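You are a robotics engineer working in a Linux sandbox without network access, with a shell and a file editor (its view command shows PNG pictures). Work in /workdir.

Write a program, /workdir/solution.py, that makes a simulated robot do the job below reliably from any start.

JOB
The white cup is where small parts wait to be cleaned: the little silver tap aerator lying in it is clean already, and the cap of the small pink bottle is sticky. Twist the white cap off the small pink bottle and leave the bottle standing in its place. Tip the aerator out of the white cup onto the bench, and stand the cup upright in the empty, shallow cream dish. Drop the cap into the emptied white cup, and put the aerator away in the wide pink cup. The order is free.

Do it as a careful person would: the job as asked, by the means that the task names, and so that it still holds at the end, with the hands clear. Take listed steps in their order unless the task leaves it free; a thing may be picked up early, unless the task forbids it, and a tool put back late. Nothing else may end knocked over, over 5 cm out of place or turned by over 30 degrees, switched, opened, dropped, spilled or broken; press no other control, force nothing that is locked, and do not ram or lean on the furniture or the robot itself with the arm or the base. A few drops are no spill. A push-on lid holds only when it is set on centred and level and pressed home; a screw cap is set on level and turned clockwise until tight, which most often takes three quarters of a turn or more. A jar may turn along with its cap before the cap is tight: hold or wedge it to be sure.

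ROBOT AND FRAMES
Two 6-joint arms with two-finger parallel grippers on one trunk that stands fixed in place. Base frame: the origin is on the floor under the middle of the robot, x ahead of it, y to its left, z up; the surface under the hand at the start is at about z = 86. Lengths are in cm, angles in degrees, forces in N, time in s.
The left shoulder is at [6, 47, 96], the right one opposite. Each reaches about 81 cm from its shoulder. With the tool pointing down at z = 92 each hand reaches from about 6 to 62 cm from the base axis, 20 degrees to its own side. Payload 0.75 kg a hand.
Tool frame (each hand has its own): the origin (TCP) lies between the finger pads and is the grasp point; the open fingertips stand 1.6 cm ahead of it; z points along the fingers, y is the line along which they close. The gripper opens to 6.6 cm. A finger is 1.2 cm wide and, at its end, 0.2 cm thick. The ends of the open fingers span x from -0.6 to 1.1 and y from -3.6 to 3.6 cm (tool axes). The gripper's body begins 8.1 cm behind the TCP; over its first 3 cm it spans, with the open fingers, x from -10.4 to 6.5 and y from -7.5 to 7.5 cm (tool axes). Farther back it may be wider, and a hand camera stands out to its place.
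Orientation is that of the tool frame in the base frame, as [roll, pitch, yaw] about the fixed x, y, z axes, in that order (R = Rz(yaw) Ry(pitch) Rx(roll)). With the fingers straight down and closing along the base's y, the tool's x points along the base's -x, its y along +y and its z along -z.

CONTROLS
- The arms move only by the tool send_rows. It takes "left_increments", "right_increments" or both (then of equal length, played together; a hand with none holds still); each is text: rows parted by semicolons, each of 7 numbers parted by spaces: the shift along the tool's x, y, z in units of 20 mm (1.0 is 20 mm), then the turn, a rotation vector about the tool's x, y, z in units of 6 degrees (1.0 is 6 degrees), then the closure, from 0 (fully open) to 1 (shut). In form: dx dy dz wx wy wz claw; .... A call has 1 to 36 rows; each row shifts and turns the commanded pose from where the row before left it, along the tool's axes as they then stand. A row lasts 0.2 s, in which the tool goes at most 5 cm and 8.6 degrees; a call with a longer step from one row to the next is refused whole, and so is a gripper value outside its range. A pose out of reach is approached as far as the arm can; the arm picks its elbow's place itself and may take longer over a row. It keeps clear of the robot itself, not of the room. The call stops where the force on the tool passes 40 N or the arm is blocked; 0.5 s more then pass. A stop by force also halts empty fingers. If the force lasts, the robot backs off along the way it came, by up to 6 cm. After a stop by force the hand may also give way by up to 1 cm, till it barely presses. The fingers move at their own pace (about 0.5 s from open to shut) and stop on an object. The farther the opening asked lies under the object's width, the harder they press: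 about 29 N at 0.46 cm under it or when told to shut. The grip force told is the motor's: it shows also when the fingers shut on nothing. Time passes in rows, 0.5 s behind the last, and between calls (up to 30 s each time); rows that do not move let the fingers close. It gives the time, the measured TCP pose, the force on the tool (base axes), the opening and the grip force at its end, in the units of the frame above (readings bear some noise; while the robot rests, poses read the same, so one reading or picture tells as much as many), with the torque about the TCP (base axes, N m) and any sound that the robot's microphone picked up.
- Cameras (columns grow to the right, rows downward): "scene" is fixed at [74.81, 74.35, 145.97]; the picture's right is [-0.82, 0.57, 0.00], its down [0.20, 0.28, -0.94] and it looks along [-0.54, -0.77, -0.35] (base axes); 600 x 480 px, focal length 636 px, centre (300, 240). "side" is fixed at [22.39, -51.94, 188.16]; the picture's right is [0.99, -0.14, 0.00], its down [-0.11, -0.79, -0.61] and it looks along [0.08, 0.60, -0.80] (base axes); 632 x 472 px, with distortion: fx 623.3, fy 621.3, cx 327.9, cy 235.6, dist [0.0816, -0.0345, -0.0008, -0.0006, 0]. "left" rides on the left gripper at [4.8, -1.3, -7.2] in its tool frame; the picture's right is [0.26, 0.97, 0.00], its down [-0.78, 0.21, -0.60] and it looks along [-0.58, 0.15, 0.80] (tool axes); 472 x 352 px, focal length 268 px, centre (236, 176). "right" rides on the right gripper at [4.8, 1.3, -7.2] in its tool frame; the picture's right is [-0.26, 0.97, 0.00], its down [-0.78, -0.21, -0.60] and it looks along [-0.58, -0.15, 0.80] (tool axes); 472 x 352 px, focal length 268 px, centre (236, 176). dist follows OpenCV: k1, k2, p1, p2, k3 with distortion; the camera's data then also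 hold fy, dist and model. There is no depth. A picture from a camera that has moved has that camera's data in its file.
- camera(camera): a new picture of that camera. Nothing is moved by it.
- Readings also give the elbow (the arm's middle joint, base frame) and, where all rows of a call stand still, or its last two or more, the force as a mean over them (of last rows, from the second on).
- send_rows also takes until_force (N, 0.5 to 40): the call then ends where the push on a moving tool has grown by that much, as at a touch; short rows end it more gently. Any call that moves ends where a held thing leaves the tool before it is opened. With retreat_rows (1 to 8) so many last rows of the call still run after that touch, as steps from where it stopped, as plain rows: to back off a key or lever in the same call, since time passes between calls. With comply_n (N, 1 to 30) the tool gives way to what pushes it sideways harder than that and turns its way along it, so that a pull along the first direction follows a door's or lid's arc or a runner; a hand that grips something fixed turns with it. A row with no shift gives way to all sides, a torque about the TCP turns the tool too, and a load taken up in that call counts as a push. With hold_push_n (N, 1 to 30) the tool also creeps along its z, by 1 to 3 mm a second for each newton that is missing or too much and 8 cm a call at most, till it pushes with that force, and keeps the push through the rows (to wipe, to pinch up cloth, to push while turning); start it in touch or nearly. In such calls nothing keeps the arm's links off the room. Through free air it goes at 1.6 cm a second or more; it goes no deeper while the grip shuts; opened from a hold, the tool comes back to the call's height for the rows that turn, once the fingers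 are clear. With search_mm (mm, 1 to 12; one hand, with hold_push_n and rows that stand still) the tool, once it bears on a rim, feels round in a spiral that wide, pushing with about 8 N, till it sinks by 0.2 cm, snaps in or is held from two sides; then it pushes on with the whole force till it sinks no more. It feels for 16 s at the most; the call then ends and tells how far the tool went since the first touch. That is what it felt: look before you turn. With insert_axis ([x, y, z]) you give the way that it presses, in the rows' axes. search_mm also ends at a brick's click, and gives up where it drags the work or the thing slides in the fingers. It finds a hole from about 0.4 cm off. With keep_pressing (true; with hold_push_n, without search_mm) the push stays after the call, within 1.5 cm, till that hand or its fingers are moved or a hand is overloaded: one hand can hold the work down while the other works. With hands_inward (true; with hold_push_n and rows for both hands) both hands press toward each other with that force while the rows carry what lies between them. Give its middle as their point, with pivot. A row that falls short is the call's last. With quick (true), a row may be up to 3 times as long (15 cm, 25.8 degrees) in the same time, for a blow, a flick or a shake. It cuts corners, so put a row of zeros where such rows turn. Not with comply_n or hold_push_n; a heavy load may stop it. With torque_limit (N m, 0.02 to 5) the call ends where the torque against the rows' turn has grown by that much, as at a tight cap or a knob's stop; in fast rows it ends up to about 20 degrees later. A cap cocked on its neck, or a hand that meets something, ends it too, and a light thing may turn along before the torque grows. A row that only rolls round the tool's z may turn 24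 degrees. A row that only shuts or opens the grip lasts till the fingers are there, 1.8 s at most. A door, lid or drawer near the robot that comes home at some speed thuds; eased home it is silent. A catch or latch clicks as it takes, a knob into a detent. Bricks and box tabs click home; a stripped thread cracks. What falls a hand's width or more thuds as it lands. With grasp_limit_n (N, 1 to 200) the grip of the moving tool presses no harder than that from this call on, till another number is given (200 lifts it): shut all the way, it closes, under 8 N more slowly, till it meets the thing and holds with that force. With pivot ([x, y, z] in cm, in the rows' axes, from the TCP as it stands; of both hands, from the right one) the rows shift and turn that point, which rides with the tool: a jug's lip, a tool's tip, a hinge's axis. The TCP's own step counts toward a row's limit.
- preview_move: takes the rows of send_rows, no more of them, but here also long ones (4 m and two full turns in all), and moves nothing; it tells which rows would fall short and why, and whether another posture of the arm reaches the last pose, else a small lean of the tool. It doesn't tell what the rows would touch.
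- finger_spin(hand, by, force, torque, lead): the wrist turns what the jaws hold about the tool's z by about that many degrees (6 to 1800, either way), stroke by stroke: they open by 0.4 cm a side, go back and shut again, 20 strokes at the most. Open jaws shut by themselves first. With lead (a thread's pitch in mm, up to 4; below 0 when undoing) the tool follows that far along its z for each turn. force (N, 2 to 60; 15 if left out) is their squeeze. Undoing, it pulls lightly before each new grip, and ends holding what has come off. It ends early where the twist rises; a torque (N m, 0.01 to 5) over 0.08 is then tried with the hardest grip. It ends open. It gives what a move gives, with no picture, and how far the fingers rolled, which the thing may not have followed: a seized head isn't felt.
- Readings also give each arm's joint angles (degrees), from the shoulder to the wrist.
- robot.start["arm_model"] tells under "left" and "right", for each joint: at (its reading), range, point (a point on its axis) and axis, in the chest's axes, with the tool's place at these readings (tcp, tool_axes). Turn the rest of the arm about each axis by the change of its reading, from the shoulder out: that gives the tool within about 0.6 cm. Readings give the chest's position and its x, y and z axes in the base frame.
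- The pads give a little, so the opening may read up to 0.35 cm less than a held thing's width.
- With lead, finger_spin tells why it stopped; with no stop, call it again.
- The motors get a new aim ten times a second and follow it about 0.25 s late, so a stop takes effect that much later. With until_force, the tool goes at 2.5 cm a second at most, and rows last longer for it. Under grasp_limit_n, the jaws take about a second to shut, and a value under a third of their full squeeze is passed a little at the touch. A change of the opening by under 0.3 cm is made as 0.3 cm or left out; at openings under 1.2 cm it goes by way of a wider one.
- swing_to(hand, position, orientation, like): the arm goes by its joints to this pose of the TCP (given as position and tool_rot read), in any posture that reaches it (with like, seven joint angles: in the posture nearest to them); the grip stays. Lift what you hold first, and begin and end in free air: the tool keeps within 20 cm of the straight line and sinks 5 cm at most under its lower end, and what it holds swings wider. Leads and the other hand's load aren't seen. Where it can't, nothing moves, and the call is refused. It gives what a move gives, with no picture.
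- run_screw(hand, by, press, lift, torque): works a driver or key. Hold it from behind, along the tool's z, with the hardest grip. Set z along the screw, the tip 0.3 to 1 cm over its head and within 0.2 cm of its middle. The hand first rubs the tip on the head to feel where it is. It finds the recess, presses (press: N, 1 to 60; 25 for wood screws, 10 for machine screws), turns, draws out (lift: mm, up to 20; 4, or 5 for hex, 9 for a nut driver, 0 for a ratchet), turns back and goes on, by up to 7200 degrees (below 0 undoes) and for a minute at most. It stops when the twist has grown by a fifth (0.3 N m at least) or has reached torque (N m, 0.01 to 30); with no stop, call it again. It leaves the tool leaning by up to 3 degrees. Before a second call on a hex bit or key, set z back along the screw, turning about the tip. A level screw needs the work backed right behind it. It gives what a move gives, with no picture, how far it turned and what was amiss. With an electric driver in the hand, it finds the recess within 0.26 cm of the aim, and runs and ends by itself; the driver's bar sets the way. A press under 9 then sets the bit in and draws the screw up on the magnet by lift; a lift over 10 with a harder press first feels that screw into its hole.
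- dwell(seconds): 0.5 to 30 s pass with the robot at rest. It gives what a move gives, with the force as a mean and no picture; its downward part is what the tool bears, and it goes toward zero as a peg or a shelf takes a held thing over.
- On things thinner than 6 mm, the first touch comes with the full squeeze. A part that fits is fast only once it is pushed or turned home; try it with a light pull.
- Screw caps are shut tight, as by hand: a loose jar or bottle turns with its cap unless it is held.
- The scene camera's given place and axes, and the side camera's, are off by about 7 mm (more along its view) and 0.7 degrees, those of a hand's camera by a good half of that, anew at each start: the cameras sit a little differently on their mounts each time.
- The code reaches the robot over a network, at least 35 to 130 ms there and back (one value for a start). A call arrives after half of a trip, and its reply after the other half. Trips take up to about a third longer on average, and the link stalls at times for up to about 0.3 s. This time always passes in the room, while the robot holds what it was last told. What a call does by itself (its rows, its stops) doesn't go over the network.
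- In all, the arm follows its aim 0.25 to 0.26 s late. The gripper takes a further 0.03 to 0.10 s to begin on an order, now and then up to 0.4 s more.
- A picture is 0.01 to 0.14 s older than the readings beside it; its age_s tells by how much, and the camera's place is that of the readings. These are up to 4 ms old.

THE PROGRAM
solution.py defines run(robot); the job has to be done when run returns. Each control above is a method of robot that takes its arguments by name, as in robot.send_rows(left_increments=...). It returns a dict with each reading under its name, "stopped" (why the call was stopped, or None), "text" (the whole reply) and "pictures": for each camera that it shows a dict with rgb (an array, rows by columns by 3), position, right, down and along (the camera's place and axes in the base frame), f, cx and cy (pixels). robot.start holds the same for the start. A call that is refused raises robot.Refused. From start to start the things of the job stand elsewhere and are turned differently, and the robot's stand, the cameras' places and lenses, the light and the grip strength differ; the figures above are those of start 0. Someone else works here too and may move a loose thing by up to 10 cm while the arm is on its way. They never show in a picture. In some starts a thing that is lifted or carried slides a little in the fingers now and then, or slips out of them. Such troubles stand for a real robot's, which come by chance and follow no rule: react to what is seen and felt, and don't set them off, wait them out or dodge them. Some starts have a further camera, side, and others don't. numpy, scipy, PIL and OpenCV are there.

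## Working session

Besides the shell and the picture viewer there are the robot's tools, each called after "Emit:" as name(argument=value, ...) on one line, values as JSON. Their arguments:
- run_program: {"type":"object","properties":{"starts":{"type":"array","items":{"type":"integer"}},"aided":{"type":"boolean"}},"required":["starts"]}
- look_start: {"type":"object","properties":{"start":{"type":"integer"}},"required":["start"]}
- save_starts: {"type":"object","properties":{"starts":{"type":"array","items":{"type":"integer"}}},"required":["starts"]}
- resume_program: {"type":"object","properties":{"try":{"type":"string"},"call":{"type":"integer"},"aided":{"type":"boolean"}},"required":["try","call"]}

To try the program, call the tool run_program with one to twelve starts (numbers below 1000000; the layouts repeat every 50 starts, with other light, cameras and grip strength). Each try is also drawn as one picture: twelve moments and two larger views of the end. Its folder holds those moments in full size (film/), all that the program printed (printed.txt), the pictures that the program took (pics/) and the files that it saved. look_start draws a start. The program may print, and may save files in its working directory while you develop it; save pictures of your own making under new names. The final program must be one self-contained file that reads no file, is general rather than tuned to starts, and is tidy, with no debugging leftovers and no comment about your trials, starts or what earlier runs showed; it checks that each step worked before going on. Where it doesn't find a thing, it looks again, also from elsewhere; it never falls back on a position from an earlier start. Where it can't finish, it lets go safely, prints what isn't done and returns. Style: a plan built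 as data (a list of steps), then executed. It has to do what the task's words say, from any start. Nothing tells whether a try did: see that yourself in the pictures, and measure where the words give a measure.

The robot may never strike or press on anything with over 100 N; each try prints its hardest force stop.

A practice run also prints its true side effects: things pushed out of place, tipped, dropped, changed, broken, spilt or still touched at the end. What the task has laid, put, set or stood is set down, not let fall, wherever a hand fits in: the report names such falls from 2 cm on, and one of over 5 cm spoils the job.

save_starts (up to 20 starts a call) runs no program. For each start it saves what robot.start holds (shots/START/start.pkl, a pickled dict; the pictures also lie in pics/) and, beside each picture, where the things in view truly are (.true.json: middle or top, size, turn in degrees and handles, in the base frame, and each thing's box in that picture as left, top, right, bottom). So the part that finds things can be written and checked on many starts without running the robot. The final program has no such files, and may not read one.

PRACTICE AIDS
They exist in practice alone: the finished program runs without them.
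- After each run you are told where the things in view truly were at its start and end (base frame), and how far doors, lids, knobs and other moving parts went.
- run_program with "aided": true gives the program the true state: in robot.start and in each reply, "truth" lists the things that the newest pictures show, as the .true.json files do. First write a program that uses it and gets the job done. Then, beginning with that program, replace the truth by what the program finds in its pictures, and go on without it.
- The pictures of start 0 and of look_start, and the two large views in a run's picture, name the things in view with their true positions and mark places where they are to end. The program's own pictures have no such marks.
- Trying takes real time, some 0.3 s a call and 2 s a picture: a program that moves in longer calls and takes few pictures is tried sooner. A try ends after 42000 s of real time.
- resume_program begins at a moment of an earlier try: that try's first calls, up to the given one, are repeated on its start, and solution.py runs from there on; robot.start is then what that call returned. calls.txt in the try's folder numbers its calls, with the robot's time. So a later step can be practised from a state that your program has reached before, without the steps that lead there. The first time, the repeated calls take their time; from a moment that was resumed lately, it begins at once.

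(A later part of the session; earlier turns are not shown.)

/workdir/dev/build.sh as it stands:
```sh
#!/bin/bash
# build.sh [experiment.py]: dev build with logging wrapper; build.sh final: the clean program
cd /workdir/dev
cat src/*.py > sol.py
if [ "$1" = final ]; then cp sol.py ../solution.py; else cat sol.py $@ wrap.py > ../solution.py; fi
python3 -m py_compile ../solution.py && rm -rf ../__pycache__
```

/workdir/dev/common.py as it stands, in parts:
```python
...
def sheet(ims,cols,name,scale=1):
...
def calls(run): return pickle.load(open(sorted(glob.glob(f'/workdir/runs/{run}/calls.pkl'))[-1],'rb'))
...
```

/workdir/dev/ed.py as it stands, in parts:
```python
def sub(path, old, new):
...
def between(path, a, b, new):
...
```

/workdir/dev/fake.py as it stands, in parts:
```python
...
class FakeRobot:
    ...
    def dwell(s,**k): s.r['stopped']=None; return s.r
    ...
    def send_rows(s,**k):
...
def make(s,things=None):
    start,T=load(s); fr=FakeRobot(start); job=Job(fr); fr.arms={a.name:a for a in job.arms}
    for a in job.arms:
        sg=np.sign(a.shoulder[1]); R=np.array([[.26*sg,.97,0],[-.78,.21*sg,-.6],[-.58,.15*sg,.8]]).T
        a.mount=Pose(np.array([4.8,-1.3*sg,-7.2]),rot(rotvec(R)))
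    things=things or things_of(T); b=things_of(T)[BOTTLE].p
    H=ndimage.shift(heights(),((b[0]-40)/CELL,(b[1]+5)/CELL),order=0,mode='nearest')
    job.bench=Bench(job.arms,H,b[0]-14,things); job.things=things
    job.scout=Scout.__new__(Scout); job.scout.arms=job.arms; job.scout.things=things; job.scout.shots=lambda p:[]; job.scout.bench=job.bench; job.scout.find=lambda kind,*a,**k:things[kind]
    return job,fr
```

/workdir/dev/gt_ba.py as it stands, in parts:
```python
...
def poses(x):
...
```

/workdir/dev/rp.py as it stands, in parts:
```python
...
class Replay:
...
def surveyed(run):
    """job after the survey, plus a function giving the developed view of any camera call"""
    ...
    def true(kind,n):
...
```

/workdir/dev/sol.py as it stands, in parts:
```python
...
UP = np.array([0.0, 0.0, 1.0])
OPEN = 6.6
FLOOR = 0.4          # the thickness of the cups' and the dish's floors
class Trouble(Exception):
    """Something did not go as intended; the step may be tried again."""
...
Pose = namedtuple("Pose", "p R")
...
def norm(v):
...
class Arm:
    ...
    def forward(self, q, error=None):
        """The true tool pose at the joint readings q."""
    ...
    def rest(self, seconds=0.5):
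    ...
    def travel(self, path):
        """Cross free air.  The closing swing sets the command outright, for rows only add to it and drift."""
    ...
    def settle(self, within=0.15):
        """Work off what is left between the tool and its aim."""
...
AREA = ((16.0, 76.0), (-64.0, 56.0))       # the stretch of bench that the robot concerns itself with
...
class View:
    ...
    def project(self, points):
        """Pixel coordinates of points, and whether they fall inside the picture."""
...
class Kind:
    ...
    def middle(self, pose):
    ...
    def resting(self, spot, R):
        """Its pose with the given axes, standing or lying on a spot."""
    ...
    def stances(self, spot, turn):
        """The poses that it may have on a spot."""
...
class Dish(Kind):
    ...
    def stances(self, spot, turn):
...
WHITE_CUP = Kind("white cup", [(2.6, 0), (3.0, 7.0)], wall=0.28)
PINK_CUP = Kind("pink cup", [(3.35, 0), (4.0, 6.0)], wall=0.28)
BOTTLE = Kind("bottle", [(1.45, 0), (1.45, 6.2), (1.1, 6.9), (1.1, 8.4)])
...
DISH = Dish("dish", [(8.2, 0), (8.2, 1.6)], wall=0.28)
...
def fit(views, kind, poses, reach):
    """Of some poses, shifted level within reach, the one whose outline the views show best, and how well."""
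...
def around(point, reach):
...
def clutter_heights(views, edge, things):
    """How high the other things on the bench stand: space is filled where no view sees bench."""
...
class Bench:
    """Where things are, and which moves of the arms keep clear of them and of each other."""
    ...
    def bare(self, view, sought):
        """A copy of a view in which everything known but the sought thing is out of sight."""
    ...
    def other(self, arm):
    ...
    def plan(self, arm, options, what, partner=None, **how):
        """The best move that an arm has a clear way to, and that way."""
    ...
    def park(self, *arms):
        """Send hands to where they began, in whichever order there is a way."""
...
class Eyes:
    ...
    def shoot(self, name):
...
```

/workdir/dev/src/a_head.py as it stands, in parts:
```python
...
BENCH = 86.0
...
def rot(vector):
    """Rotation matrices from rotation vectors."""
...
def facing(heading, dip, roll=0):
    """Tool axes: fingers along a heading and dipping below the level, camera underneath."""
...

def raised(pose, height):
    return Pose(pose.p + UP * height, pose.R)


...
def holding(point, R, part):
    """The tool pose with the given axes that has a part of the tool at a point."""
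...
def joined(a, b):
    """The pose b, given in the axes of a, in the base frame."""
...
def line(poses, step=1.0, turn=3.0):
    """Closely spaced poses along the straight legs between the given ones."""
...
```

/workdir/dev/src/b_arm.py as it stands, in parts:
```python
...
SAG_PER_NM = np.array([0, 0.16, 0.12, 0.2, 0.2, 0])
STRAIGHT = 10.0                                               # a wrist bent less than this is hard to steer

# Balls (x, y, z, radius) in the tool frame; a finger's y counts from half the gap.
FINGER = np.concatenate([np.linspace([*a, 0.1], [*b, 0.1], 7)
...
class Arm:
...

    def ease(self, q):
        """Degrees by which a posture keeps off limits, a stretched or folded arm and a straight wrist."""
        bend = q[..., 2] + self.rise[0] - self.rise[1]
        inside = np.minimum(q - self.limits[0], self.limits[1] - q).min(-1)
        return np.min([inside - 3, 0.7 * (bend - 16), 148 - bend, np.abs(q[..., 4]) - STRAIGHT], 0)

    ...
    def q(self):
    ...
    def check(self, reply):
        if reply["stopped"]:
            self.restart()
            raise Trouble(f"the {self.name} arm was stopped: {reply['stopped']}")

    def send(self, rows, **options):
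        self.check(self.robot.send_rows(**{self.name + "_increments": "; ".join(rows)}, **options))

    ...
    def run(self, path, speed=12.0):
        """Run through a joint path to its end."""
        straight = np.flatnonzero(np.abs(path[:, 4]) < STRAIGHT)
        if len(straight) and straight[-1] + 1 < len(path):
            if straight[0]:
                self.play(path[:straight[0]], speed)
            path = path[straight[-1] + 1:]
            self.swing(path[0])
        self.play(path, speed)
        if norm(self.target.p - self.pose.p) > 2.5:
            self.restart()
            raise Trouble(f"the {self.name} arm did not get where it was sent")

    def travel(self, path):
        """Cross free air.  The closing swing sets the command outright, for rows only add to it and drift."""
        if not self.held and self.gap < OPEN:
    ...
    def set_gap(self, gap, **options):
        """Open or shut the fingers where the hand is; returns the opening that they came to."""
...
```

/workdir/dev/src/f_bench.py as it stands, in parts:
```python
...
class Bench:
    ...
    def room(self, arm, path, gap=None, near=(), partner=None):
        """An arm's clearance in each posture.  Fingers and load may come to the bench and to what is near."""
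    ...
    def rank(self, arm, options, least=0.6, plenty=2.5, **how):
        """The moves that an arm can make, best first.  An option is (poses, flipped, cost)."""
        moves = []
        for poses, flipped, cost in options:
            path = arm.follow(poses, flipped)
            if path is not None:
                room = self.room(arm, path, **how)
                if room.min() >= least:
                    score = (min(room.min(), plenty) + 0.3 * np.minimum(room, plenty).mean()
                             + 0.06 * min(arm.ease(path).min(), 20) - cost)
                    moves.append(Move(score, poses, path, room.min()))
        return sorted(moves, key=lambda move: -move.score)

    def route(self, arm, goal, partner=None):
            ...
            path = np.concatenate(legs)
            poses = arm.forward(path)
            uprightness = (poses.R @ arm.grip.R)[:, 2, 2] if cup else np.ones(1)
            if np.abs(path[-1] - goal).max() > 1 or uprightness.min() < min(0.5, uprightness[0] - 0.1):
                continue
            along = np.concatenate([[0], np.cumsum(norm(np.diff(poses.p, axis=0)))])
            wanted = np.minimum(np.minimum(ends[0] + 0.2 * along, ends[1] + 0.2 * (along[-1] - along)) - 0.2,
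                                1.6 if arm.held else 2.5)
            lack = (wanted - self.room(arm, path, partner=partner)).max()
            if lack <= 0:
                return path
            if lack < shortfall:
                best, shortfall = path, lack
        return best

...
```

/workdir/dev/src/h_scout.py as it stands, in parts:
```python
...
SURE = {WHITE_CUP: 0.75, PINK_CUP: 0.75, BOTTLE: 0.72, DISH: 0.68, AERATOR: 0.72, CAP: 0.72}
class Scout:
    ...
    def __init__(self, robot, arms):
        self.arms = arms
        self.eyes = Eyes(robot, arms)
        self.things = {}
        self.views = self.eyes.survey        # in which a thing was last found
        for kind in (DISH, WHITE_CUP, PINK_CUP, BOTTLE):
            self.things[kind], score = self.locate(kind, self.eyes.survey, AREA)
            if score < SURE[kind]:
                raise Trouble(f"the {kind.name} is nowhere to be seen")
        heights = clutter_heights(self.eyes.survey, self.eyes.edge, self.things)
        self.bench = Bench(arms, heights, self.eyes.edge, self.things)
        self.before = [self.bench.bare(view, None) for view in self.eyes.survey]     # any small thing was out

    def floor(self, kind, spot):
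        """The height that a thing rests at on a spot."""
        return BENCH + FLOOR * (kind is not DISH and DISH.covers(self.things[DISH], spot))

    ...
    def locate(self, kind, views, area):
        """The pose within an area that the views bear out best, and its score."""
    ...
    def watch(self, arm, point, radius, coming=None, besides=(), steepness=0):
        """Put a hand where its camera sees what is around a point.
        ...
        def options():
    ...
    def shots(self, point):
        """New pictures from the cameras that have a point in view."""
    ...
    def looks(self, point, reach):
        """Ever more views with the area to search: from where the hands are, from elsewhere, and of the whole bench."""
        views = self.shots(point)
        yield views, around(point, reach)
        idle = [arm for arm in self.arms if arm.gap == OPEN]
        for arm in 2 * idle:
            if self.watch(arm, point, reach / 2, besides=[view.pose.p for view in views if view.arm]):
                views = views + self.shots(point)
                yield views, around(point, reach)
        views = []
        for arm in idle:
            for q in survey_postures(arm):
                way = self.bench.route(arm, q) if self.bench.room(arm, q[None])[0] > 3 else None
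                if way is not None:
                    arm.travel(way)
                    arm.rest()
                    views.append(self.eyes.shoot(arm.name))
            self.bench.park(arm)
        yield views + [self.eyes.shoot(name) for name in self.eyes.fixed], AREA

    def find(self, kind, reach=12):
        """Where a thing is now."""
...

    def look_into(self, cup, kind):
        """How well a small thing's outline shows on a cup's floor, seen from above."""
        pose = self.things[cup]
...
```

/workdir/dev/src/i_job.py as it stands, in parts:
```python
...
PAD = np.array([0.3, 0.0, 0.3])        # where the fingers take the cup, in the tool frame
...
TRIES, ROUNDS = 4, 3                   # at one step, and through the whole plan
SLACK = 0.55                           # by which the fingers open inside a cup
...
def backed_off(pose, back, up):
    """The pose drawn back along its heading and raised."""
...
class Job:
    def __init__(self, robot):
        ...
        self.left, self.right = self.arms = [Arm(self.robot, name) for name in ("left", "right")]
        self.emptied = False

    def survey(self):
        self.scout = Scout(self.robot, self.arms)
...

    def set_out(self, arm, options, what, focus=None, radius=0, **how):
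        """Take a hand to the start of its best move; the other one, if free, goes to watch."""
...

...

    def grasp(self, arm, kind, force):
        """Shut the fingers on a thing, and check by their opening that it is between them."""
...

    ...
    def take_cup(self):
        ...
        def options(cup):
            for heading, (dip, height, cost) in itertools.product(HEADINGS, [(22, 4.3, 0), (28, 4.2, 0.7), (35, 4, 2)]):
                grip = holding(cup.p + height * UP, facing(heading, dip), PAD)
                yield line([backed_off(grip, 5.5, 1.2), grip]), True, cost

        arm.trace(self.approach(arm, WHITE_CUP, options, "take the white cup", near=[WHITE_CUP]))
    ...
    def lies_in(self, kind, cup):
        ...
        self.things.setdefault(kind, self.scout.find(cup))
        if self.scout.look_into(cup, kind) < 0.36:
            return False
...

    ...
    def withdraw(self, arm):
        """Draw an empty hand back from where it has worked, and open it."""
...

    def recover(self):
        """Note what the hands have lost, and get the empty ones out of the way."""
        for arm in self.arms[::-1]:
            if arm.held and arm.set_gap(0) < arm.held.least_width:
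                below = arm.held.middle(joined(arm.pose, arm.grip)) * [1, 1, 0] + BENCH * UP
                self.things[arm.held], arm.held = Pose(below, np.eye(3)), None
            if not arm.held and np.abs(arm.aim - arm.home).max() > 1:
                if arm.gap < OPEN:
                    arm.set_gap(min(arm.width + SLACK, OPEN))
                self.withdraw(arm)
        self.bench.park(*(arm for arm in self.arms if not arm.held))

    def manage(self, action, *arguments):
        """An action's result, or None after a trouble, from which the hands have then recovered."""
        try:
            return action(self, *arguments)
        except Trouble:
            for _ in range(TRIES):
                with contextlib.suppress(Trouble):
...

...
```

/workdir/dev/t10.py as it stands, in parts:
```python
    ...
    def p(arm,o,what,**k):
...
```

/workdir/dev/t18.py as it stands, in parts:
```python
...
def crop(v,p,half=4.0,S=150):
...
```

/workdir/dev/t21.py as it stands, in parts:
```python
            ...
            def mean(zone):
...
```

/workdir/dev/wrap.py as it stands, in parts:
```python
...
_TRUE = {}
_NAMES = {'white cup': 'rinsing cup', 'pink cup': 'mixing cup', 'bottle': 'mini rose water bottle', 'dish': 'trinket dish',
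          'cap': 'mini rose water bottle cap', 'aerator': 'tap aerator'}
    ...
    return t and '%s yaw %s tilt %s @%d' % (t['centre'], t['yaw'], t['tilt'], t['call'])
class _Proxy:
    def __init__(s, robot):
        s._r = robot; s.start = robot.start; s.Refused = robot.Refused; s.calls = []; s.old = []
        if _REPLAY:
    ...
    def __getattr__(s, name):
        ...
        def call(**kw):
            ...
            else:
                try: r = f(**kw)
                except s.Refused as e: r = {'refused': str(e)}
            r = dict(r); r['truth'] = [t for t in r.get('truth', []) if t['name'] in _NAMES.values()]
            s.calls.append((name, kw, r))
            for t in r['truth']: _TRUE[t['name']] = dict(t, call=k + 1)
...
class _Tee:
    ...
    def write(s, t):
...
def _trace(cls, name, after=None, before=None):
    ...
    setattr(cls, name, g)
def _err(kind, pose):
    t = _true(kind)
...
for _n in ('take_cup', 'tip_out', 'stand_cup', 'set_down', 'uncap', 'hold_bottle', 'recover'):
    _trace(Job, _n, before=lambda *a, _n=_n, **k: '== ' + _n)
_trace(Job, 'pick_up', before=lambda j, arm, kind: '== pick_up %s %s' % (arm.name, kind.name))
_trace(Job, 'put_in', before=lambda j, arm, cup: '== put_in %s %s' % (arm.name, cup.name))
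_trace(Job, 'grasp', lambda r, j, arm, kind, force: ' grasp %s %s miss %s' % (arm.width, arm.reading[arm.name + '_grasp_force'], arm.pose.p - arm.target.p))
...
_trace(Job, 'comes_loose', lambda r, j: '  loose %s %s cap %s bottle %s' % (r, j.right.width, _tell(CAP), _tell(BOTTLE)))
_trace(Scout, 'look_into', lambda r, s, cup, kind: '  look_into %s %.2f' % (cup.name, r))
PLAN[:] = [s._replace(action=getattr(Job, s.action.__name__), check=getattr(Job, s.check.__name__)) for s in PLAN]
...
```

```bash
cd /workdir/runs; grep 'locate' 012_start*/out.txt | python3 -c "
import sys,re,numpy as np
for l in sys.stdin:
    m=re.search(r'locate (.*?) (\d+) views \[.*?\] \[(.*?)\] err \[(.*?)\]',l)
    if m:
        e=np.array(m.group(4).split(),float)
        if (np.hypot(*e[:2])>0.8 or float(m.group(3))<0.55) and 'start14' not in l: print(re.sub(' +',' ',l.strip().replace('/out.txt:',' ').replace('012_','').replace('locate',''))[:130])
"
```

```text
start10 [424] pink cup 4 views [38.38 3.62 86. ] [0.44] err [0.78 0.62 0. ] tilt 0 @424
start10 [431] pink cup 8 views [37.22 1.81 86. ] [0.45] err [-0.38 -1.19 0. ] tilt 0 @431
start11 [137] aerator 2 views [ 36.99 -37.58 87.18] [0.3] err [ 2.5 -5.63 0.48] tilt 180 @137
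start11 [323] bottle 3 views [35.99 -5.66 86. ] [0.66] err [ 0.89 -0.66 0.2 ] tilt 0 @323
start13 [371] bottle 3 views [41.48 -1.65 86. ] [0.41] err [1.48 3.35 0.2 ] tilt 0 @371
start15 [122] dish 3 views [ 56.2 -19.79 86. ] [0.53] err [-0.2 0.61 0. ] tilt 0 @122
start16 [97] aerator 3 views [ 38.66 -37.26 86. ] [0.49] err [ 0.46 -0.56 0. ] tilt 180 @97
start16 [104] aerator 6 views [ 38.3 -37.04 86. ] [0.44] err [ 0.1 -0.34 0. ] tilt 180 @104
start16 [141] aerator 10 views [ 38.09 -35.99 87.18] [0.78] err [-0.29 1.39 0.48] tilt 180 @141
start16 [172] aerator 3 views [ 39.13 -31.73 87.18] [0.63] err [0.58 5.58 0.48] tilt 180 @172
start17 [415] bottle 3 views [40.01 -5.12 86. ] [0.46] err [0.01 0.18 0.2 ] tilt 0 @415
start18 [55] pink cup 18 views [45.03 8.72 86. ] [1.38] err [0.83 0.12 0. ] tilt 0 @55
start18 [116] dish 3 views [58.5 -7.66 86. ] [0.78] err [0.9 0.24 0. ] tilt 0 @116
start18 [125] white cup 3 views [58.53 -7.46 86.4 ] [1.32] err [ 0.83 -0.06 0. ] tilt 0 @125
start18 [130] dish 4 views [58.68 -7.94 86. ] [0.76] err [ 1.08 -0.04 0. ] tilt 0 @130
start18 [187] aerator 4 views [32.38 -1.15 87.18] [0.87] err [ 0.87 -0.38 0.08] tilt 90 @187
start18 [215] pink cup 4 views [45.08 8.73 86. ] [0.89] err [0.88 0.13 0. ] tilt 0 @215
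start18 [227] pink cup 4 views [45.2 8. 86. ] [0.49] err [ 1.1 -0.7 0. ] tilt 0 @227
start18 [234] pink cup 8 views [45.17 8. 86. ] [0.59] err [ 1.07 -0.7 0. ] tilt 0 @234
start18 [257] pink cup 20 views [45.01 8.6 86. ] [0.97] err [ 0.91 -0.1 0. ] tilt 0 @257
start18 [389] white cup 4 views [58.57 -7.61 86.4 ] [1.] err [ 0.87 -0.21 0. ] tilt 0 @389
start18 [407] white cup 4 views [58.31 -7.69 86.4 ] [0.87] err [ 0.81 -0.19 0. ] tilt 0 @407
start18 [416] white cup 4 views [58.39 -7.6 86.4 ] [1.14] err [ 0.89 -0.1 0. ] tilt 0 @416
start18 [421] dish 4 views [58.52 -8.03 86. ] [0.88] err [ 0.92 -0.13 0. ] tilt 0 @421
start18 [426] pink cup 4 views [45.03 8.84 86. ] [1.27] err [0.93 0.14 0. ] tilt 0 @426
start18 [439] white cup 3 views [58.34 -7.64 86.4 ] [1.21] err [ 0.84 -0.14 0. ] tilt 0 @439
start19 [127] aerator 1 views [ 33.45 -36.28 87.18] [0.31] err [0.43 1.69 0.48] tilt 0 @127
start19 [213] pink cup 4 views [30.46 18.42 86. ] [0.7] err [0.16 0.92 0. ] tilt 0 @213
start9 [132] aerator 2 views [ 37.44 -30.14 87.18] [0.37] err [-3.16 7.46 0.48] tilt 180 @126
start9 [137] aerator 4 views [ 37.86 -30.19 86. ] [0.45] err [-3.44 7.41 0. ] tilt 180 @126
```

```bash
cd /workdir/dev; grep -E 'aerator|TROUBLE' ../runs/012_start16/out.txt | cut -c1-140 | head -16; cat > t36.py <<'E'
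from rp import *
from t18 import crop
run=sys.argv[1]; kind=eval(sys.argv[2]); a,b=int(sys.argv[3]),int(sys.argv[4])
job,view=surveyed(run); ims=[]
for g in job.groups:
    for n in g:
        if a<=n<=b:
            v=view(n); c=np.array(job.true(kind,g[-1])['centre'])
            if v.project(c)[1]: ims.append(crop(job.bench.bare(v,kind) if len(sys.argv)<6 else v,c,4 if kind.small else 8))
sheet(ims[:21],7,'a.png')
E
python3 t36.py 012_start16 AERATOR 90 180
```

```text
[97]   locate aerator 3 views [ 38.66 -37.26  86.  ] [0.49] err [ 0.46 -0.56  0.  ] tilt 180 @97
[104]   locate aerator 6 views [ 38.3  -37.04  86.  ] [0.44] err [ 0.1  -0.34  0.  ] tilt 180 @104
[141]   locate aerator 10 views [ 38.09 -35.99  87.18] [0.78] err [-0.29  1.39  0.48] tilt 180 @141
[172]   locate aerator 3 views [ 39.13 -31.73  87.18] [0.63] err [0.58 5.58 0.48] tilt 180 @172
[178]   locate aerator 6 views [ 38.73 -37.09  86.  ] [0.87] err [ 0.53 -0.39  0.  ] tilt 180 @178
[178] == pick_up right aerator
[178]  plan right: pick up the aerator room 1.9 q [ 16.   7. 118.   0.  55. 147.] at [ 38.5 -37.4  88. ]
[192]   locate aerator 4 views [ 38.31 -36.91  86.  ] [0.9] err [ 0.11 -0.21  0.  ] tilt 180 @192
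[198]  plan right: set down the aerator room 1.5 q [  65.   37.   69.    0.   73. -114.] at [27.7 -0.  87.9]
[219]  let go aerator at [27.97  0.12 86.63] w 2.21
[222] == pick_up left aerator
[222]  plan left: pick up the aerator room 1.8 q [64. 38. 68.  4. 73.  5.] at [28.2 -0.2 87.9]
[239]   locate aerator 4 views [28.01  0.3  86.  ] [1.1] err [-0.09  0.3   0.  ] tilt 180 @239
[262]  let go aerator at [37.99 21.28 89.26] w 2.28
[283] -- lies_in ['aerator'] True
[421] -- lies_in ['aerator'] True
```

View /workdir/view/a.png

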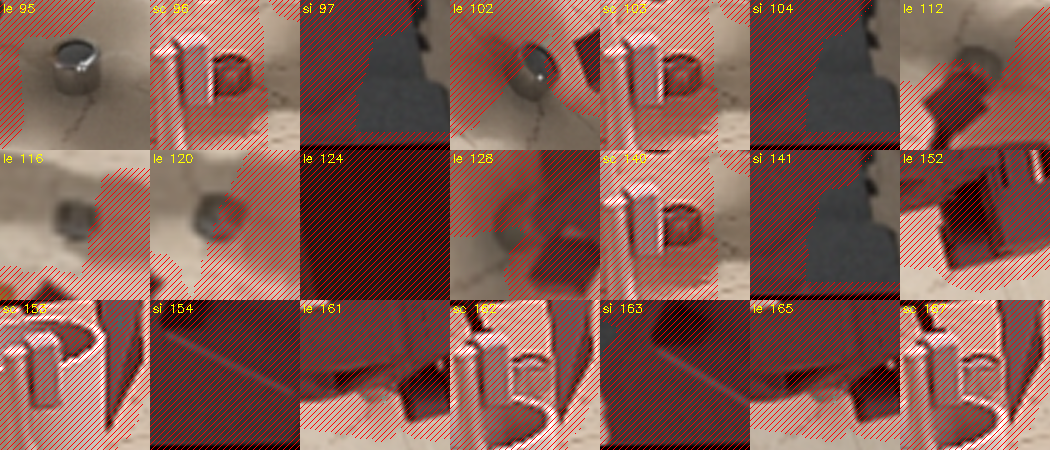

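```bash
cd /workdir/dev; cp -r src /tmp/src_012; cat ed.py; cat > /tmp/e.py <<'E'
import sys; sys.path.insert(0,'/workdir/dev')
from ed import *
# 1. stretch
sub('b_arm.py','''STRAIGHT = 10.0                                               # a wrist bent less than this is hard to steer
''','''STRAIGHT = 10.0      # a wrist bent less than this is hard to steer
STRETCHED = 42.0     # with an elbow bent less than this, the joints' friction reads as a large force
''')
sub('b_arm.py','''    def ease(self, q):''','''    def bend(self, q):
        return q[..., 2] + self.rise[0] - self.rise[1]

    def ease(self, q):''')
sub('b_arm.py','''        bend = q[..., 2] + self.rise[0] - self.rise[1]
        inside''','''        bend = self.bend(q)
        inside''')
sub('f_bench.py','''                    score = (min(room.min(), plenty) + 0.3 * np.minimum(room, plenty).mean()
                             + 0.06 * min(arm.ease(path).min(), 20) - cost)''','''                    comfort = 0.06 * min(arm.ease(path).min(), 20) + 0.1 * min(arm.bend(path).min(), STRETCHED)
                    score = min(room.min(), plenty) + 0.3 * np.minimum(room, plenty).mean() + comfort - cost''')
sub('f_bench.py','''            lack = (wanted - self.room(arm, path, partner=partner)).max()
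''','''            stretch = min(STRETCHED, *arm.bend(path[[0, -1]])) - 2 - arm.bend(path).min()
            lack = max((wanted - self.room(arm, path, partner=partner)).max(), stretch / 60)
''')
# 3. a lost load
sub('b_arm.py','''            raise Trouble(f"the {self.name} arm was stopped: {reply['stopped']}")
''','''            raise Trouble(f"the {self.name} arm was stopped: {reply['stopped']}")
        if self.held and self.width < self.held.least_width:
            raise Trouble(f"the {self.name} hand has lost the {self.held.name}")
''')
E
python3 /tmp/e.py; ./build.sh; (python3 t10.py 0 1 2 3 4 5 6 7 8 9 > /tmp/a.txt 2>&1 &  python3 t10.py 10 11 12 13 14 15 16 17 18 19 > /tmp/b.txt 2>&1; wait); cat /tmp/a.txt /tmp/b.txt | cut -c1-260
```

```text
def sub(path, old, new):
    path='/workdir/dev/src/'+path
    s=open(path).read(); assert s.count(old)==1,(path,old,s.count(old)); open(path,'w').write(s.replace(old,new))
def between(path, a, b, new):
    path='/workdir/dev/src/'+path
    s=open(path).read(); assert s.count(a)==1,(a,s.count(a)); i=s.index(a); j=s.index(b,i) if b else len(s); open(path,'w').write(s[:i]+new+s[j:])
0 r:take 1.9; r:tip 1.6 [ 37. -15.]; r:stand 1.9; peek [True, True]; l:pick 1.9; l:reach 3.1 z88.9; l:hold 0.9; r:turn 1.1 n13 bend 47 lean 20; r:reach 5.0 z92.1 | time 22 111 810
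1 r:take 1.9; r:tip 1.6 [ 40. -28.]; r:stand 1.8; peek [True, True]; r:pick 1.9; r:set 1.6 [28.  0.]; l:pick 2.0; l:reach 4.0 z88.9; l:hold 0.9; r:turn 1.0 n24 bend 47 lean 0; r:reach 4.0 z92.1 | time 22 108 983
2 r:take 1.9; r:tip 1.6 [ 37. -10.]; r:stand 1.7; peek [True, True]; l:pick 1.9; l:reach 3.0 z88.9; l:hold 0.9; r:turn 0.8 n20 bend 43 lean 20; r:reach 5.0 z91.8 | time 20 96 868
3 r:take 2.8; r:tip 1.6 [ 42. -28.]; r:stand 1.9; peek [True, True]; r:pick 1.9; r:set 1.6 [32. -0.]; l:pick 2.0; l:reach 4.0 z88.9; l:hold 0.9; r:turn 1.2 n16 bend 42 lean 10; r:reach 5.0 z92.1 | time 24 125 1031
4 r:take 1.9; r:tip 1.6 [ 45. -11.]; r:stand 1.9; peek [False, True]; l:pick 1.9; l:reach 3.0 z88.9; l:hold 0.9; r:turn 0.8 n13 bend 45 lean 20; r:reach 4.5 z93.3 | time 19 109 762
5 r:take 1.9; r:tip 1.6 [ 37. -10.]; r:stand 1.8; peek [True, True]; l:pick 1.9; l:reach 3.0 z88.9; l:hold 0.9; r:turn 0.8 n20 bend 43 lean 20; r:reach 3.1 z92.6 | time 23 96 850
6 r:take 1.9; r:tip 1.6 [ 45. -23.]; r:stand 1.5; peek [True, True]; r:pick 1.9; r:set 1.6 [32. -0.]; l:pick 2.0; l:reach 4.0 z88.9; l:hold 0.9; r:turn 1.2 n24 bend 51 lean 0; r:reach 2.6 z92.6 | time 24 112 1092
7 r:take 1.9; r:tip 1.6 [ 45. -16.]; r:stand 1.5; peek [True, True]; l:pick 1.2; l:reach 3.1 z88.9; l:hold 0.9; r:turn 0.8 n20 bend 44 lean 20; r:reach 5.0 z92.6 | time 22 97 851
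8 r:take 1.9; r:tip 1.3 [ 45. -36.]; r:stand 1.8; peek [True, True]; r:pick 1.9; r:set 1.6 [32. -0.]; l:pick 2.0; l:reach 2.9 z90.0; l:hold 0.9; r:turn 1.2 n24 bend 51 lean 0; r:reach 5.0 z91.9 | time 25 108 1033
9 r:take 1.9; r:tip 1.6 [ 45. -33.]; r:stand 1.8; peek [True, True]; r:pick 1.9; r:set 1.6 [33. -0.]; l:pick 2.0; l:reach 3.7 z89.3; l:hold 0.9; r:turn 1.2 n24 bend 51 lean 0; r:reach 4.0 z92.1 | time 24 106 933
10 r:take 1.9; r:tip 1.6 [ 45. -23.]; r:stand 1.6; peek [True, True]; r:pick 1.9; r:set 1.5 [31. -2.]; l:pick 1.9; l:reach 4.0 z89.3; l:hold 0.9; r:turn 1.2 n24 bend 50 lean 0; r:reach 2.8 z92.6 | time 20 110 989
11 r:take 1.9; r:tip 1.6 [ 40. -28.]; r:stand 1.9; peek [True, True]; r:pick 1.9; r:set 1.6 [28.  0.]; l:pick 2.0; l:reach 4.0 z88.9; l:hold 0.9; r:turn 1.0 n24 bend 48 lean 0; r:reach 4.1 z91.9 | time 22 108 1020
12 r:take 1.9; r:tip 1.6 [ 43. -23.]; r:stand 1.9; peek [True, True]; r:pick 1.9; r:set 1.6 [28. -0.]; l:pick 2.0; l:reach 4.0 z88.9; l:hold 0.9; r:turn 1.2 n24 bend 47 lean 0; r:reach 5.0 z91.8 | time 20 111 1069
13 r:take 1.9; r:tip 1.6 [ 45. -28.]; r:stand 1.8; peek [True, True]; r:pick 1.9; r:set 1.6 [33. -0.]; l:pick 2.0; l:reach 4.0 z88.9; l:hold 0.9; r:turn 1.2 n16 bend 42 lean 10; r:reach 5.3 z92.6 | time 23 123 1067
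14 r:take 1.9; r:tip 1.6 [ 45. -28.]; r:stand 1.9; peek [True, False]; r:pick 1.9; r:set 1.6 [32. -0.]; l:pick 2.0; l:reach 3.1 z90.0; l:hold 0.9; r:turn 1.2 n24 bend 51 lean 0; r:reach 4.6 z92.1 | time 23 104 844
15 r:take 1.9; r:tip 1.6 [ 40. -21.]; r:stand 1.5; peek [True, True]; r:pick 1.9; r:set 1.6 [29.  0.]; l:pick 2.0; l:reach 3.2 z89.3; l:hold 0.9; r:turn 1.2 n24 bend 62 lean 0; r:reach 4.4 z92.1 | time 27 112 1096
16 r:take 1.9; r:tip 1.6 [ 43. -33.]; r:stand 1.7; peek [True, True]; r:pick 1.9; r:set 1.6 [28.  0.]; l:pick 2.0; l:reach 4.0 z88.9; l:hold 0.9; r:turn 1.2 n24 bend 47 lean 0; r:reach 5.0 z91.9 | time 23 109 952
17 r:take 1.9; r:tip 1.6 [ 45. -31.]; r:stand 1.9; peek [True, True]; r:pick 1.9; r:set 1.5 [32. -0.]; l:pick 1.9; l:reach 4.0 z88.9; l:hold 0.9; r:turn 1.2 n16 bend 42 lean 10; r:reach 5.0 z92.1 | time 24 123 1013
18 r:take 1.9; r:tip 1.6 [ 45. -21.]; r:stand 1.9; peek [False, True]; r:pick 1.9; r:set 1.5 [33. -0.]; l:pick 1.9; l:reach 2.9 z89.3; l:hold 0.8; r:turn 1.1 n16 bend 48 lean 30; r:reach 4.0 z92.6 | time 21 120 1016
19 r:take 2.7; r:tip 1.6 [ 37. -23.]; r:stand 1.9; peek [True, True]; r:pick 1.9; r:set 1.5 [28.  1.]; l:pick 2.0; l:reach 4.0 z88.9; l:hold 0.9; r:turn 1.1 n16 bend 48 lean 20; r:reach 4.8 z92.1 | time 24 124 1021
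```

```bash
cd /workdir/dev; cat > /tmp/e.py <<'E'
import sys; sys.path.insert(0,'/workdir/dev')
from ed import *
between('h_scout.py','    def look_into(self, cup, kind):',None,'''    def looks_into(self, cup):
        """Views of a cup's floor from above, each with the cup's pose in it."""
        pose = self.things[cup]
        idle = sorted(self.idle(), key=lambda arm: norm(arm.shoulder - pose.p))
        for steepness, arm in itertools.product((0.99, 0.975, 0.95), idle):
            self.bench.park(*(other for other in idle if other is not arm))
            if self.watch(arm, pose.p + cup.height * UP, 1, steepness=steepness):
                arm.rest()
                view = self.eyes.shoot(arm.name)
                seen, match = fit([view], cup, [pose], 0.6)
                if match > 0.25:
                    yield view, seen

    def sees_inside(self, cup, kind):
        """Whether a small thing's outline shows on a cup's floor, at the first look or the second."""
        return any(fit([view], kind, kind.stances(pose.p + FLOOR * UP, 0), cup.radii[0] - cup.wall - 1)[1] > 0.31
                   for view, pose in itertools.islice(self.looks_into(cup), 2))

''')
sub('h_scout.py','''        idle = [arm for arm in self.arms if arm.gap == OPEN]
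        for arm in 2 * idle:''','''        for arm in 2 * self.idle():''')
sub('h_scout.py','''        for arm in idle:
            for q in''','''        for arm in self.idle():
            for q in''')
sub('h_scout.py','''    def floor(self, kind, spot):''','''    def idle(self):
        return [arm for arm in self.arms if arm.gap == OPEN]

    def floor(self, kind, spot):''')
sub('i_job.py','''        if self.scout.look_into(cup, kind) < 0.36:''','''        if not self.scout.sees_inside(cup, kind):''')
# survey: look again
between('h_scout.py','''        for kind in (DISH, WHITE_CUP, PINK_CUP, BOTTLE):''','    def idle(self):','''        scores = {}
        for kind in (DISH, WHITE_CUP, PINK_CUP, BOTTLE):
            self.things[kind], scores[kind] = self.locate(kind, self.eyes.survey, AREA)
        heights = clutter_heights(self.eyes.survey, self.eyes.edge, self.things)
        self.bench = Bench(arms, heights, self.eyes.edge, self.things)
        self.before = [self.bench.bare(view, None) for view in self.eyes.survey]     # the bench's own specks
        for kind, score in scores.items():
            if score < SURE[kind]:
                self.find(kind)

''')
# approach with a look on the way
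between('i_job.py','    def set_out(self, arm','    def grasp(self','''    def prepare(self, arm, options, what, focus=None, radius=0, **how):
        """A hand's best move and the way there.  The other hand, if free, goes to watch or makes room."""
        helper = self.bench.other(arm)
        free = helper.gap == OPEN
        move, way = self.bench.plan(arm, options, what, partner=helper.home if free else None, **how)
        coming = np.concatenate([move.path[::2], move.path[-1:], way[::2]])
        if free and (focus is None or not self.scout.watch(helper, focus, radius, coming)):
            self.bench.park(helper)
        return move, way

    def set_out(self, arm, options, what, **how):
        """Take a hand to the start of its best move."""
        move, way = self.prepare(arm, options, what, **how)
        arm.travel(way)
        return move

    def approach(self, arm, kind, options, what, **how):
        """Set out for a move at a thing, seeing on the way and on arrival that it has stayed.  Returns the poses."""
        for _ in range(TRIES):
            planned = self.things[kind]
            top = kind.middle(planned) + kind.height / 2 * UP
            move, way = self.prepare(arm, options(planned), what, top, 0.8 * kind.radius, **how)
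            offset = arm.forward(way).p - top
            apart = np.maximum(norm(offset[:, :2]) - 13 - kind.radius, offset[:, 2] - 8)
            pause = max(np.flatnonzero((np.minimum.accumulate(apart) > 0) & (arm.ease(way) > 0)), default=0)
            for leg in (way[:pause + 1], way[pause:]) if 0 < pause < len(way) - 1 else (way,):
                arm.travel(leg)
                arm.settle(0.15 if leg[-1] is way[-1] else 1)
                found = self.scout.find(kind)
                shift = kind.middle(found) - kind.middle(planned)
                turned = abs(found.R[:, 2] @ planned.R[:, 2]) < 0.9
                if turned or norm(shift) > 0.7 or np.abs(arm.aim - leg[-1]).max() > 1:
                    break
            else:
                return Pose(move.poses.p + shift, move.poses.R)
        raise Trouble(f"the {kind.name} keeps moving")

''')
E
python3 /tmp/e.py; grep -n 'set_out' src/i_job.py
```

```text
46:    def set_out(self, arm, options, what, **how):
136:        move = self.set_out(arm, options(), "tip the white cup")
257:        move = self.set_out(arm, options(), f"set down the {kind.name}")
319:        move = self.set_out(arm, self.strokes(self.things[BOTTLE]), "turn the cap",
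```

```bash
cd /workdir/dev; ./build.sh; cat > t37.py <<'E'
# glances: best candidate of each big thing in every group of pictures
from rp import *
out=[]
for run in sys.argv[1:]:
    job,view=surveyed(run)
    off={k:job.things[k].p[:2]-job.true(k,job.after)['centre'][:2] for k in job.things}
    for g in job.groups:
        if len(g)<2: continue
        V=[view(n) for n in g]
        for k in off:
            t=job.true(k,g[-1]); job.things[k]=Pose(np.array([*(t['centre'][:2]+off[k]),job.things[k].p[2]]),job.things[k].R)
        for k in off:
            t=job.true(k,g[-1])
            if k is WHITE_CUP and t['centre'][2]>90.2: continue
            pose,score=job.scout.locate(k,V,around(job.things[k].p,12)); e=norm((pose.p-job.things[k].p)[:2])
            if e>1.0 and score>0.5: print(run,g[-1],len(V),k.name,'%.2f err %.1f'%(score,e),flush=True)
            out.append((score,e))
print(len(out))
E
(python3 t37.py 012_start{8,9,10,11,12,13} > /tmp/a.txt 2>&1 & python3 t37.py 012_start{14,15,16,17,18,19} > /tmp/b.txt 2>&1; wait); cat /tmp/a.txt /tmp/b.txt | sort -k5 | tail -50
```

```text
528
542
012_start14 126 3 bottle 0.50 err 8.5
012_start19 300 3 dish 0.53 err 2.4
012_start14 117 3 bottle 0.53 err 9.7
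012_start14 380 3 bottle 0.54 err 10.5
```

```bash
cd /workdir/dev; cat > /tmp/e.py <<'E'
import sys; sys.path.insert(0,'/workdir/dev')
from ed import *
between('i_job.py','    def approach(self, arm','    def grasp(self','''    def approach(self, arm, kind, options, what, **how):
        """Set out for a move at a thing, looking for changes on the way and on arrival.  Returns the move's poses."""
        for _ in range(TRIES):
            planned = self.things[kind]
            top = kind.middle(planned) + kind.height / 2 * UP
            move, way = self.prepare(arm, options(planned), what, top, 0.8 * kind.radius, **how)
            offset = arm.forward(way).p - top
            far = (norm(offset[:, :2]) > 13 + kind.radius) | (offset[:, 2] > 8)
            pause = max(np.flatnonzero(np.minimum.accumulate(far) & (arm.ease(way) > 0)), default=0)
            if pause:
                arm.travel(way[:pause + 1])
            if self.scout.notices_change(kind):
                continue
            arm.travel(way[pause:])
            arm.settle()
            found = self.scout.find(kind)
            shift = kind.middle(found) - kind.middle(planned)
            ready = np.abs(arm.aim - move.path[0]).max() < 1
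            if ready and norm(shift) < 0.7 and abs(found.R[:, 2] @ planned.R[:, 2]) > 0.9:
                return Pose(move.poses.p + shift, move.poses.R)
        raise Trouble(f"the {kind.name} keeps moving")

''')
sub('h_scout.py','''    def looks_into(self, cup):''','''    def notices_change(self, target):
        """Glance toward a thing; note, and tell, if it or a large one is plainly somewhere else."""
        views, changed = self.shots(self.things[target].p), False
        for kind, last in self.things.items():
            if kind is target or not kind.small:
                pose, score = self.locate(kind, views, around(last.p, 12))
                if score > SURE[kind] and norm(kind.middle(pose) - kind.middle(last)) > 1.5:
                    self.things[kind], changed = pose, True
        return changed

    def looks_into(self, cup):''')
sub('b_arm.py','''        if self.held and self.width < self.held.least_width:
            raise Trouble(f"the {self.name} hand has lost the {self.held.name}")
''','')
sub('b_arm.py','''            raise Trouble(f"the {self.name} arm did not get where it was sent")
''','''            raise Trouble(f"the {self.name} arm did not get where it was sent")
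        if self.held and self.width < self.held.least_width:
            raise Trouble(f"the {self.name} hand has lost the {self.held.name}")
''')
sub('i_job.py','''                grip = holding(cup.p + height * UP, facing(heading, dip), PAD)
                yield line([backed_off(grip, 5.5, 1.2), grip]), True, cost
''','''                grip = holding(height * UP, facing(heading, dip), PAD)
                yield line([joined(cup, backed_off(grip, 5.5, 1.2)), joined(cup, grip)]), is_upright(cup), cost
''')
sub('a_head.py','''def raised(pose, height):''','''def is_upright(pose):
    return abs(pose.R[2, 2]) > 0.7


def raised(pose, height):''')
between('i_job.py','    def recover(self):','    def manage(self','''    def recover(self):
        """Get the empty hands out of the way, and find what they have lost."""
        for arm in self.arms[::-1]:
            if arm.held and arm.set_gap(0) < arm.held.least_width:
                load = joined(arm.pose, arm.grip)
                below = arm.held.middle(load) * [1, 1, 0] + BENCH * UP
                self.things[arm.held] = arm.held.resting(below, np.eye(3) if is_upright(load) else load.R)
                self.lost.append(arm.held)
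                arm.held = None
            if not arm.held and np.abs(arm.aim - arm.home).max() > 1:
                if arm.gap < OPEN:
                    arm.set_gap(min(arm.width + SLACK, OPEN))
                self.withdraw(arm)
        self.bench.park(*(arm for arm in self.arms if not arm.held))
        while self.lost:
            self.scout.find(self.lost.pop(), 16)

''')
sub('i_job.py','''        self.emptied = False
''','''        self.emptied = False
        self.lost = []                     # what has slipped out of a hand and is yet to be looked for
''')
E
python3 /tmp/e.py
python3 - <<'E'
s=open('/workdir/dev/wrap.py').read()
s=s.replace("""            else:
                try: r = f(**kw)
                except s.Refused as e: r = {'refused': str(e)}
""","""            else:
                try: r = _faulty(s, name, kw) or f(**kw)
                except s.Refused as e: r = {'refused': str(e)}
""")
s=s.replace("""class _Proxy:
    def __init__(s, robot):
        s._r = robot; s.start = robot.start;""","""import os as _os, re as _re
_START = int((_re.findall(r'start(\\d+)', _os.getcwd()) or [-1])[-1])
_FAULTS = dict(globals().get('_FAULTS', {}).get(_START, {}))     # phase: test(job, arm) -> drop what is held
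_PHASE = ['']; _JOB = []
def _faulty(s, name, kw):
    test = _FAULTS.get(_PHASE[0])
    if name != 'send_rows' or not test: return
    for arm in _JOB[0].arms:
        key = arm.name + '_increments'
        if key in kw and arm.held:
            rows = kw[key].split(';'); pose = arm.read_pose
            for i, row in enumerate(rows):
                v = np.array(row.split(), float); pose = Pose(pose.p + pose.R @ v[:3] * 2, pose.R @ rot(v[3:6] * 6))
                if test(joined(pose, arm.grip)):
                    del _FAULTS[_PHASE[0]]; print('FAULT: dropping', arm.held.name, 'at', joined(pose, arm.grip).p)
                    s._r.send_rows(**{key: ';'.join(rows[:i + 1])}); s._r.send_rows(**{key: '0 0 0 0 0 0 0'}); s._r.dwell(seconds=1)
                    r = dict(s._r.send_rows(**{key: '0 0 0 0 0 0 1'})); r['stopped'] = 'injected drop'; return r
class _Proxy:
    def __init__(s, robot):
        s._r = robot; s.start = dict(robot.start)
        if 'noside' in _FAULTS: s.start['pictures'] = {k: v for k, v in s.start['pictures'].items() if k != 'side'}
       """)
s=s.replace("_trace(Job, _n, before=lambda *a, _n=_n, **k: '== ' + _n)","_trace(Job, _n, before=lambda *a, _n=_n, **k: _phase(_n))")
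s=s.replace("def _err(kind, pose):","def _phase(name, more=''):\n    _PHASE[0] = name\n    return '== %s %s' % (name, more)\ndef _err(kind, pose):")
s=s.replace("before=lambda j, arm, kind: '== pick_up %s %s' % (arm.name, kind.name))","before=lambda j, arm, kind: _phase('pick_up', arm.name + ' ' + kind.name))")
s=s.replace("before=lambda j, arm, cup: '== put_in %s %s' % (arm.name, cup.name))","before=lambda j, arm, cup: _phase('put_in ' + cup.name, arm.name))\n_trace(Job, 'survey', before=lambda j: _JOB.append(j) or 'start %s' % _START)\n_trace(Job, 'tipping', before=lambda *a: _phase('tipping'))\n_trace(Scout, 'notices_change', lambda r, s, k: '  glance %s %s' % (k.name, r))")
s=s.replace("_trace(Scout, 'look_into', lambda r, s, cup, kind: '  look_into %s %.2f' % (cup.name, r))","""_fit = fit
def fit(views, kind, poses, reach):
    r = _fit(views, kind, poses, reach)
    if kind.small and reach > 1: print('  look_into %s %.2f' % (kind.name, r[1]))
    return r""")
open('/workdir/dev/wrap.py','w').write(s)
E
cat > f1.py <<'E'


_FAULTS = {
    50: {'noside': 1},
    53: {'noside': 1, 'put_in white cup': lambda load: load.p[0] > 45},
    58: {'tipping': lambda load: load.p[2] > 93 and load.R[2, 2] < 0.1},
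    59: {'stand_cup': lambda load: load.R[2, 2] > 0.5},
    61: {'put_in pink cup': lambda load: load.p[2] > 93},
    68: {'noside': 1, 'tipping': lambda load: load.R[2, 2] < 0.45},
}
E
./build.sh f1.py; sed -n 14,50p wrap.py; python3 t10.py 0 3 2>&1 | tail -3
```

```text
import os as _os, re as _re
_START = int((_re.findall(r'start(\d+)', _os.getcwd()) or [-1])[-1])
_FAULTS = dict(globals().get('_FAULTS', {}).get(_START, {}))     # phase: test(job, arm) -> drop what is held
_PHASE = ['']; _JOB = []
def _faulty(s, name, kw):
    test = _FAULTS.get(_PHASE[0])
    if name != 'send_rows' or not test: return
    for arm in _JOB[0].arms:
        key = arm.name + '_increments'
        if key in kw and arm.held:
            rows = kw[key].split(';'); pose = arm.read_pose
            for i, row in enumerate(rows):
                v = np.array(row.split(), float); pose = Pose(pose.p + pose.R @ v[:3] * 2, pose.R @ rot(v[3:6] * 6))
                if test(joined(pose, arm.grip)):
                    del _FAULTS[_PHASE[0]]; print('FAULT: dropping', arm.held.name, 'at', joined(pose, arm.grip).p)
                    s._r.send_rows(**{key: ';'.join(rows[:i + 1])}); s._r.send_rows(**{key: '0 0 0 0 0 0 0'}); s._r.dwell(seconds=1)
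                    r = dict(s._r.send_rows(**{key: '0 0 0 0 0 0 1'})); r['stopped'] = 'injected drop'; return r
class _Proxy:
    def __init__(s, robot):
        s._r = robot; s.start = dict(robot.start)
        if 'noside' in _FAULTS: s.start['pictures'] = {k: v for k, v in s.start['pictures'].items() if k != 'side'}
        s.Refused = robot.Refused; s.calls = []; s.old = []
        if _REPLAY:
            s.start, old = _pk.load(open('/workdir/runs/%s/calls.pkl' % _REPLAY[0], 'rb')); s.old = old[:_REPLAY[1]]
        for t in s.start.get('truth', []): _TRUE[t['name']] = dict(t, call=0)
    def __getattr__(s, name):
        f = getattr(s._r, name)
        def call(**kw):
            k = len(s.calls)
            if k < len(s.old):
                assert s.old[k][0] == name, ('replay diverged', k, s.old[k][0], name)
                r = s.old[k][2]
            else:
                try: r = _faulty(s, name, kw) or f(**kw)
                except s.Refused as e: r = {'refused': str(e)}
            r = dict(r); r['truth'] = [t for t in r.get('truth', []) if t['name'] in _NAMES.values()]
            s.calls.append((name, kw, r))
    return free & (spots[..., 0] > self.eyes.edge) & (reach < (66 if kind.small else 80))
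                                   ^^^^^^^^^
AttributeError: 'Scout' object has no attribute 'eyes'
```

```bash
cd /workdir/dev; sed -i "s/job.scout.shots=lambda p:\[\];/job.scout.shots=lambda p:[]; job.scout.notices_change=lambda k:False;/" fake.py
python3 - <<'E'
from common import *
tab={}
for s in range(20):
    T=load(s)[1]; tab[tuple(T['trinket dish']['centre'][:2])]=s
s=open('wrap.py').read()
a=s.index('import os as _os'); b=s.index('_PHASE = [')
s=s[:a]+"_LAYOUTS = %r\n_ALL = globals().get('_FAULTS', {}); _FAULTS = {}     # phase: test(load pose) -> drop what is held\n"%tab+s[b:]
s=s.replace("        if 'noside' in _FAULTS:","        _FAULTS.update(*[_ALL.get(_LAYOUTS.get(tuple(t['centre'][:2])), {}) for t in s.start.get('truth', []) if t['name'] == 'trinket dish'])\n        if 'noside' in _FAULTS:")
s=s.replace("'start %s' % _START","'faults %s' % list(_FAULTS)")
open('wrap.py','w').write(s); print(len(tab))
E
sed -i 's/^    50:/    0:/; s/^    53:/    3:/; s/^    58:/    8:/; s/^    59:/    9:/; s/^    61:/    11:/; s/^    68:/    18:/' f1.py; ./build.sh f1.py; python3 t10.py 0 3 2>&1 | tail -3
python3 - <<'E'
import sys; sys.path.insert(0,'/workdir'); sys.path.insert(0,'/workdir/dev')
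import solution, types
from common import *
st,cs=calls('012_start18'); p=solution._Proxy(types.SimpleNamespace(start=st,Refused=Exception)); print(solution._FAULTS, list(p.start['pictures']))
E
rm -rf /workdir/__pycache__
```

```text
20
0 r:take 1.9; r:tip 1.6 [ 37. -15.]; r:stand 1.9; peek [True, True]; l:pick 1.9; l:reach 3.1 z88.9; l:hold 0.9; r:turn 1.1 n13 bend 47 lean 20; r:reach 5.0 z92.1 | time 25 116 856
3 r:take 2.8; r:tip 1.6 [ 42. -28.]; r:stand 1.9; peek [True, True]; r:pick 1.9; r:set 1.6 [32. -0.]; l:pick 2.0; l:reach 4.0 z88.9; l:hold 0.9; r:turn 1.2 n16 bend 42 lean 10; r:reach 5.0 z92.1 | time 22 131 1033
{'noside': 1, 'tipping': <function <lambda> at 0x7fc0feb15120>} ['scene', 'right', 'left']
```

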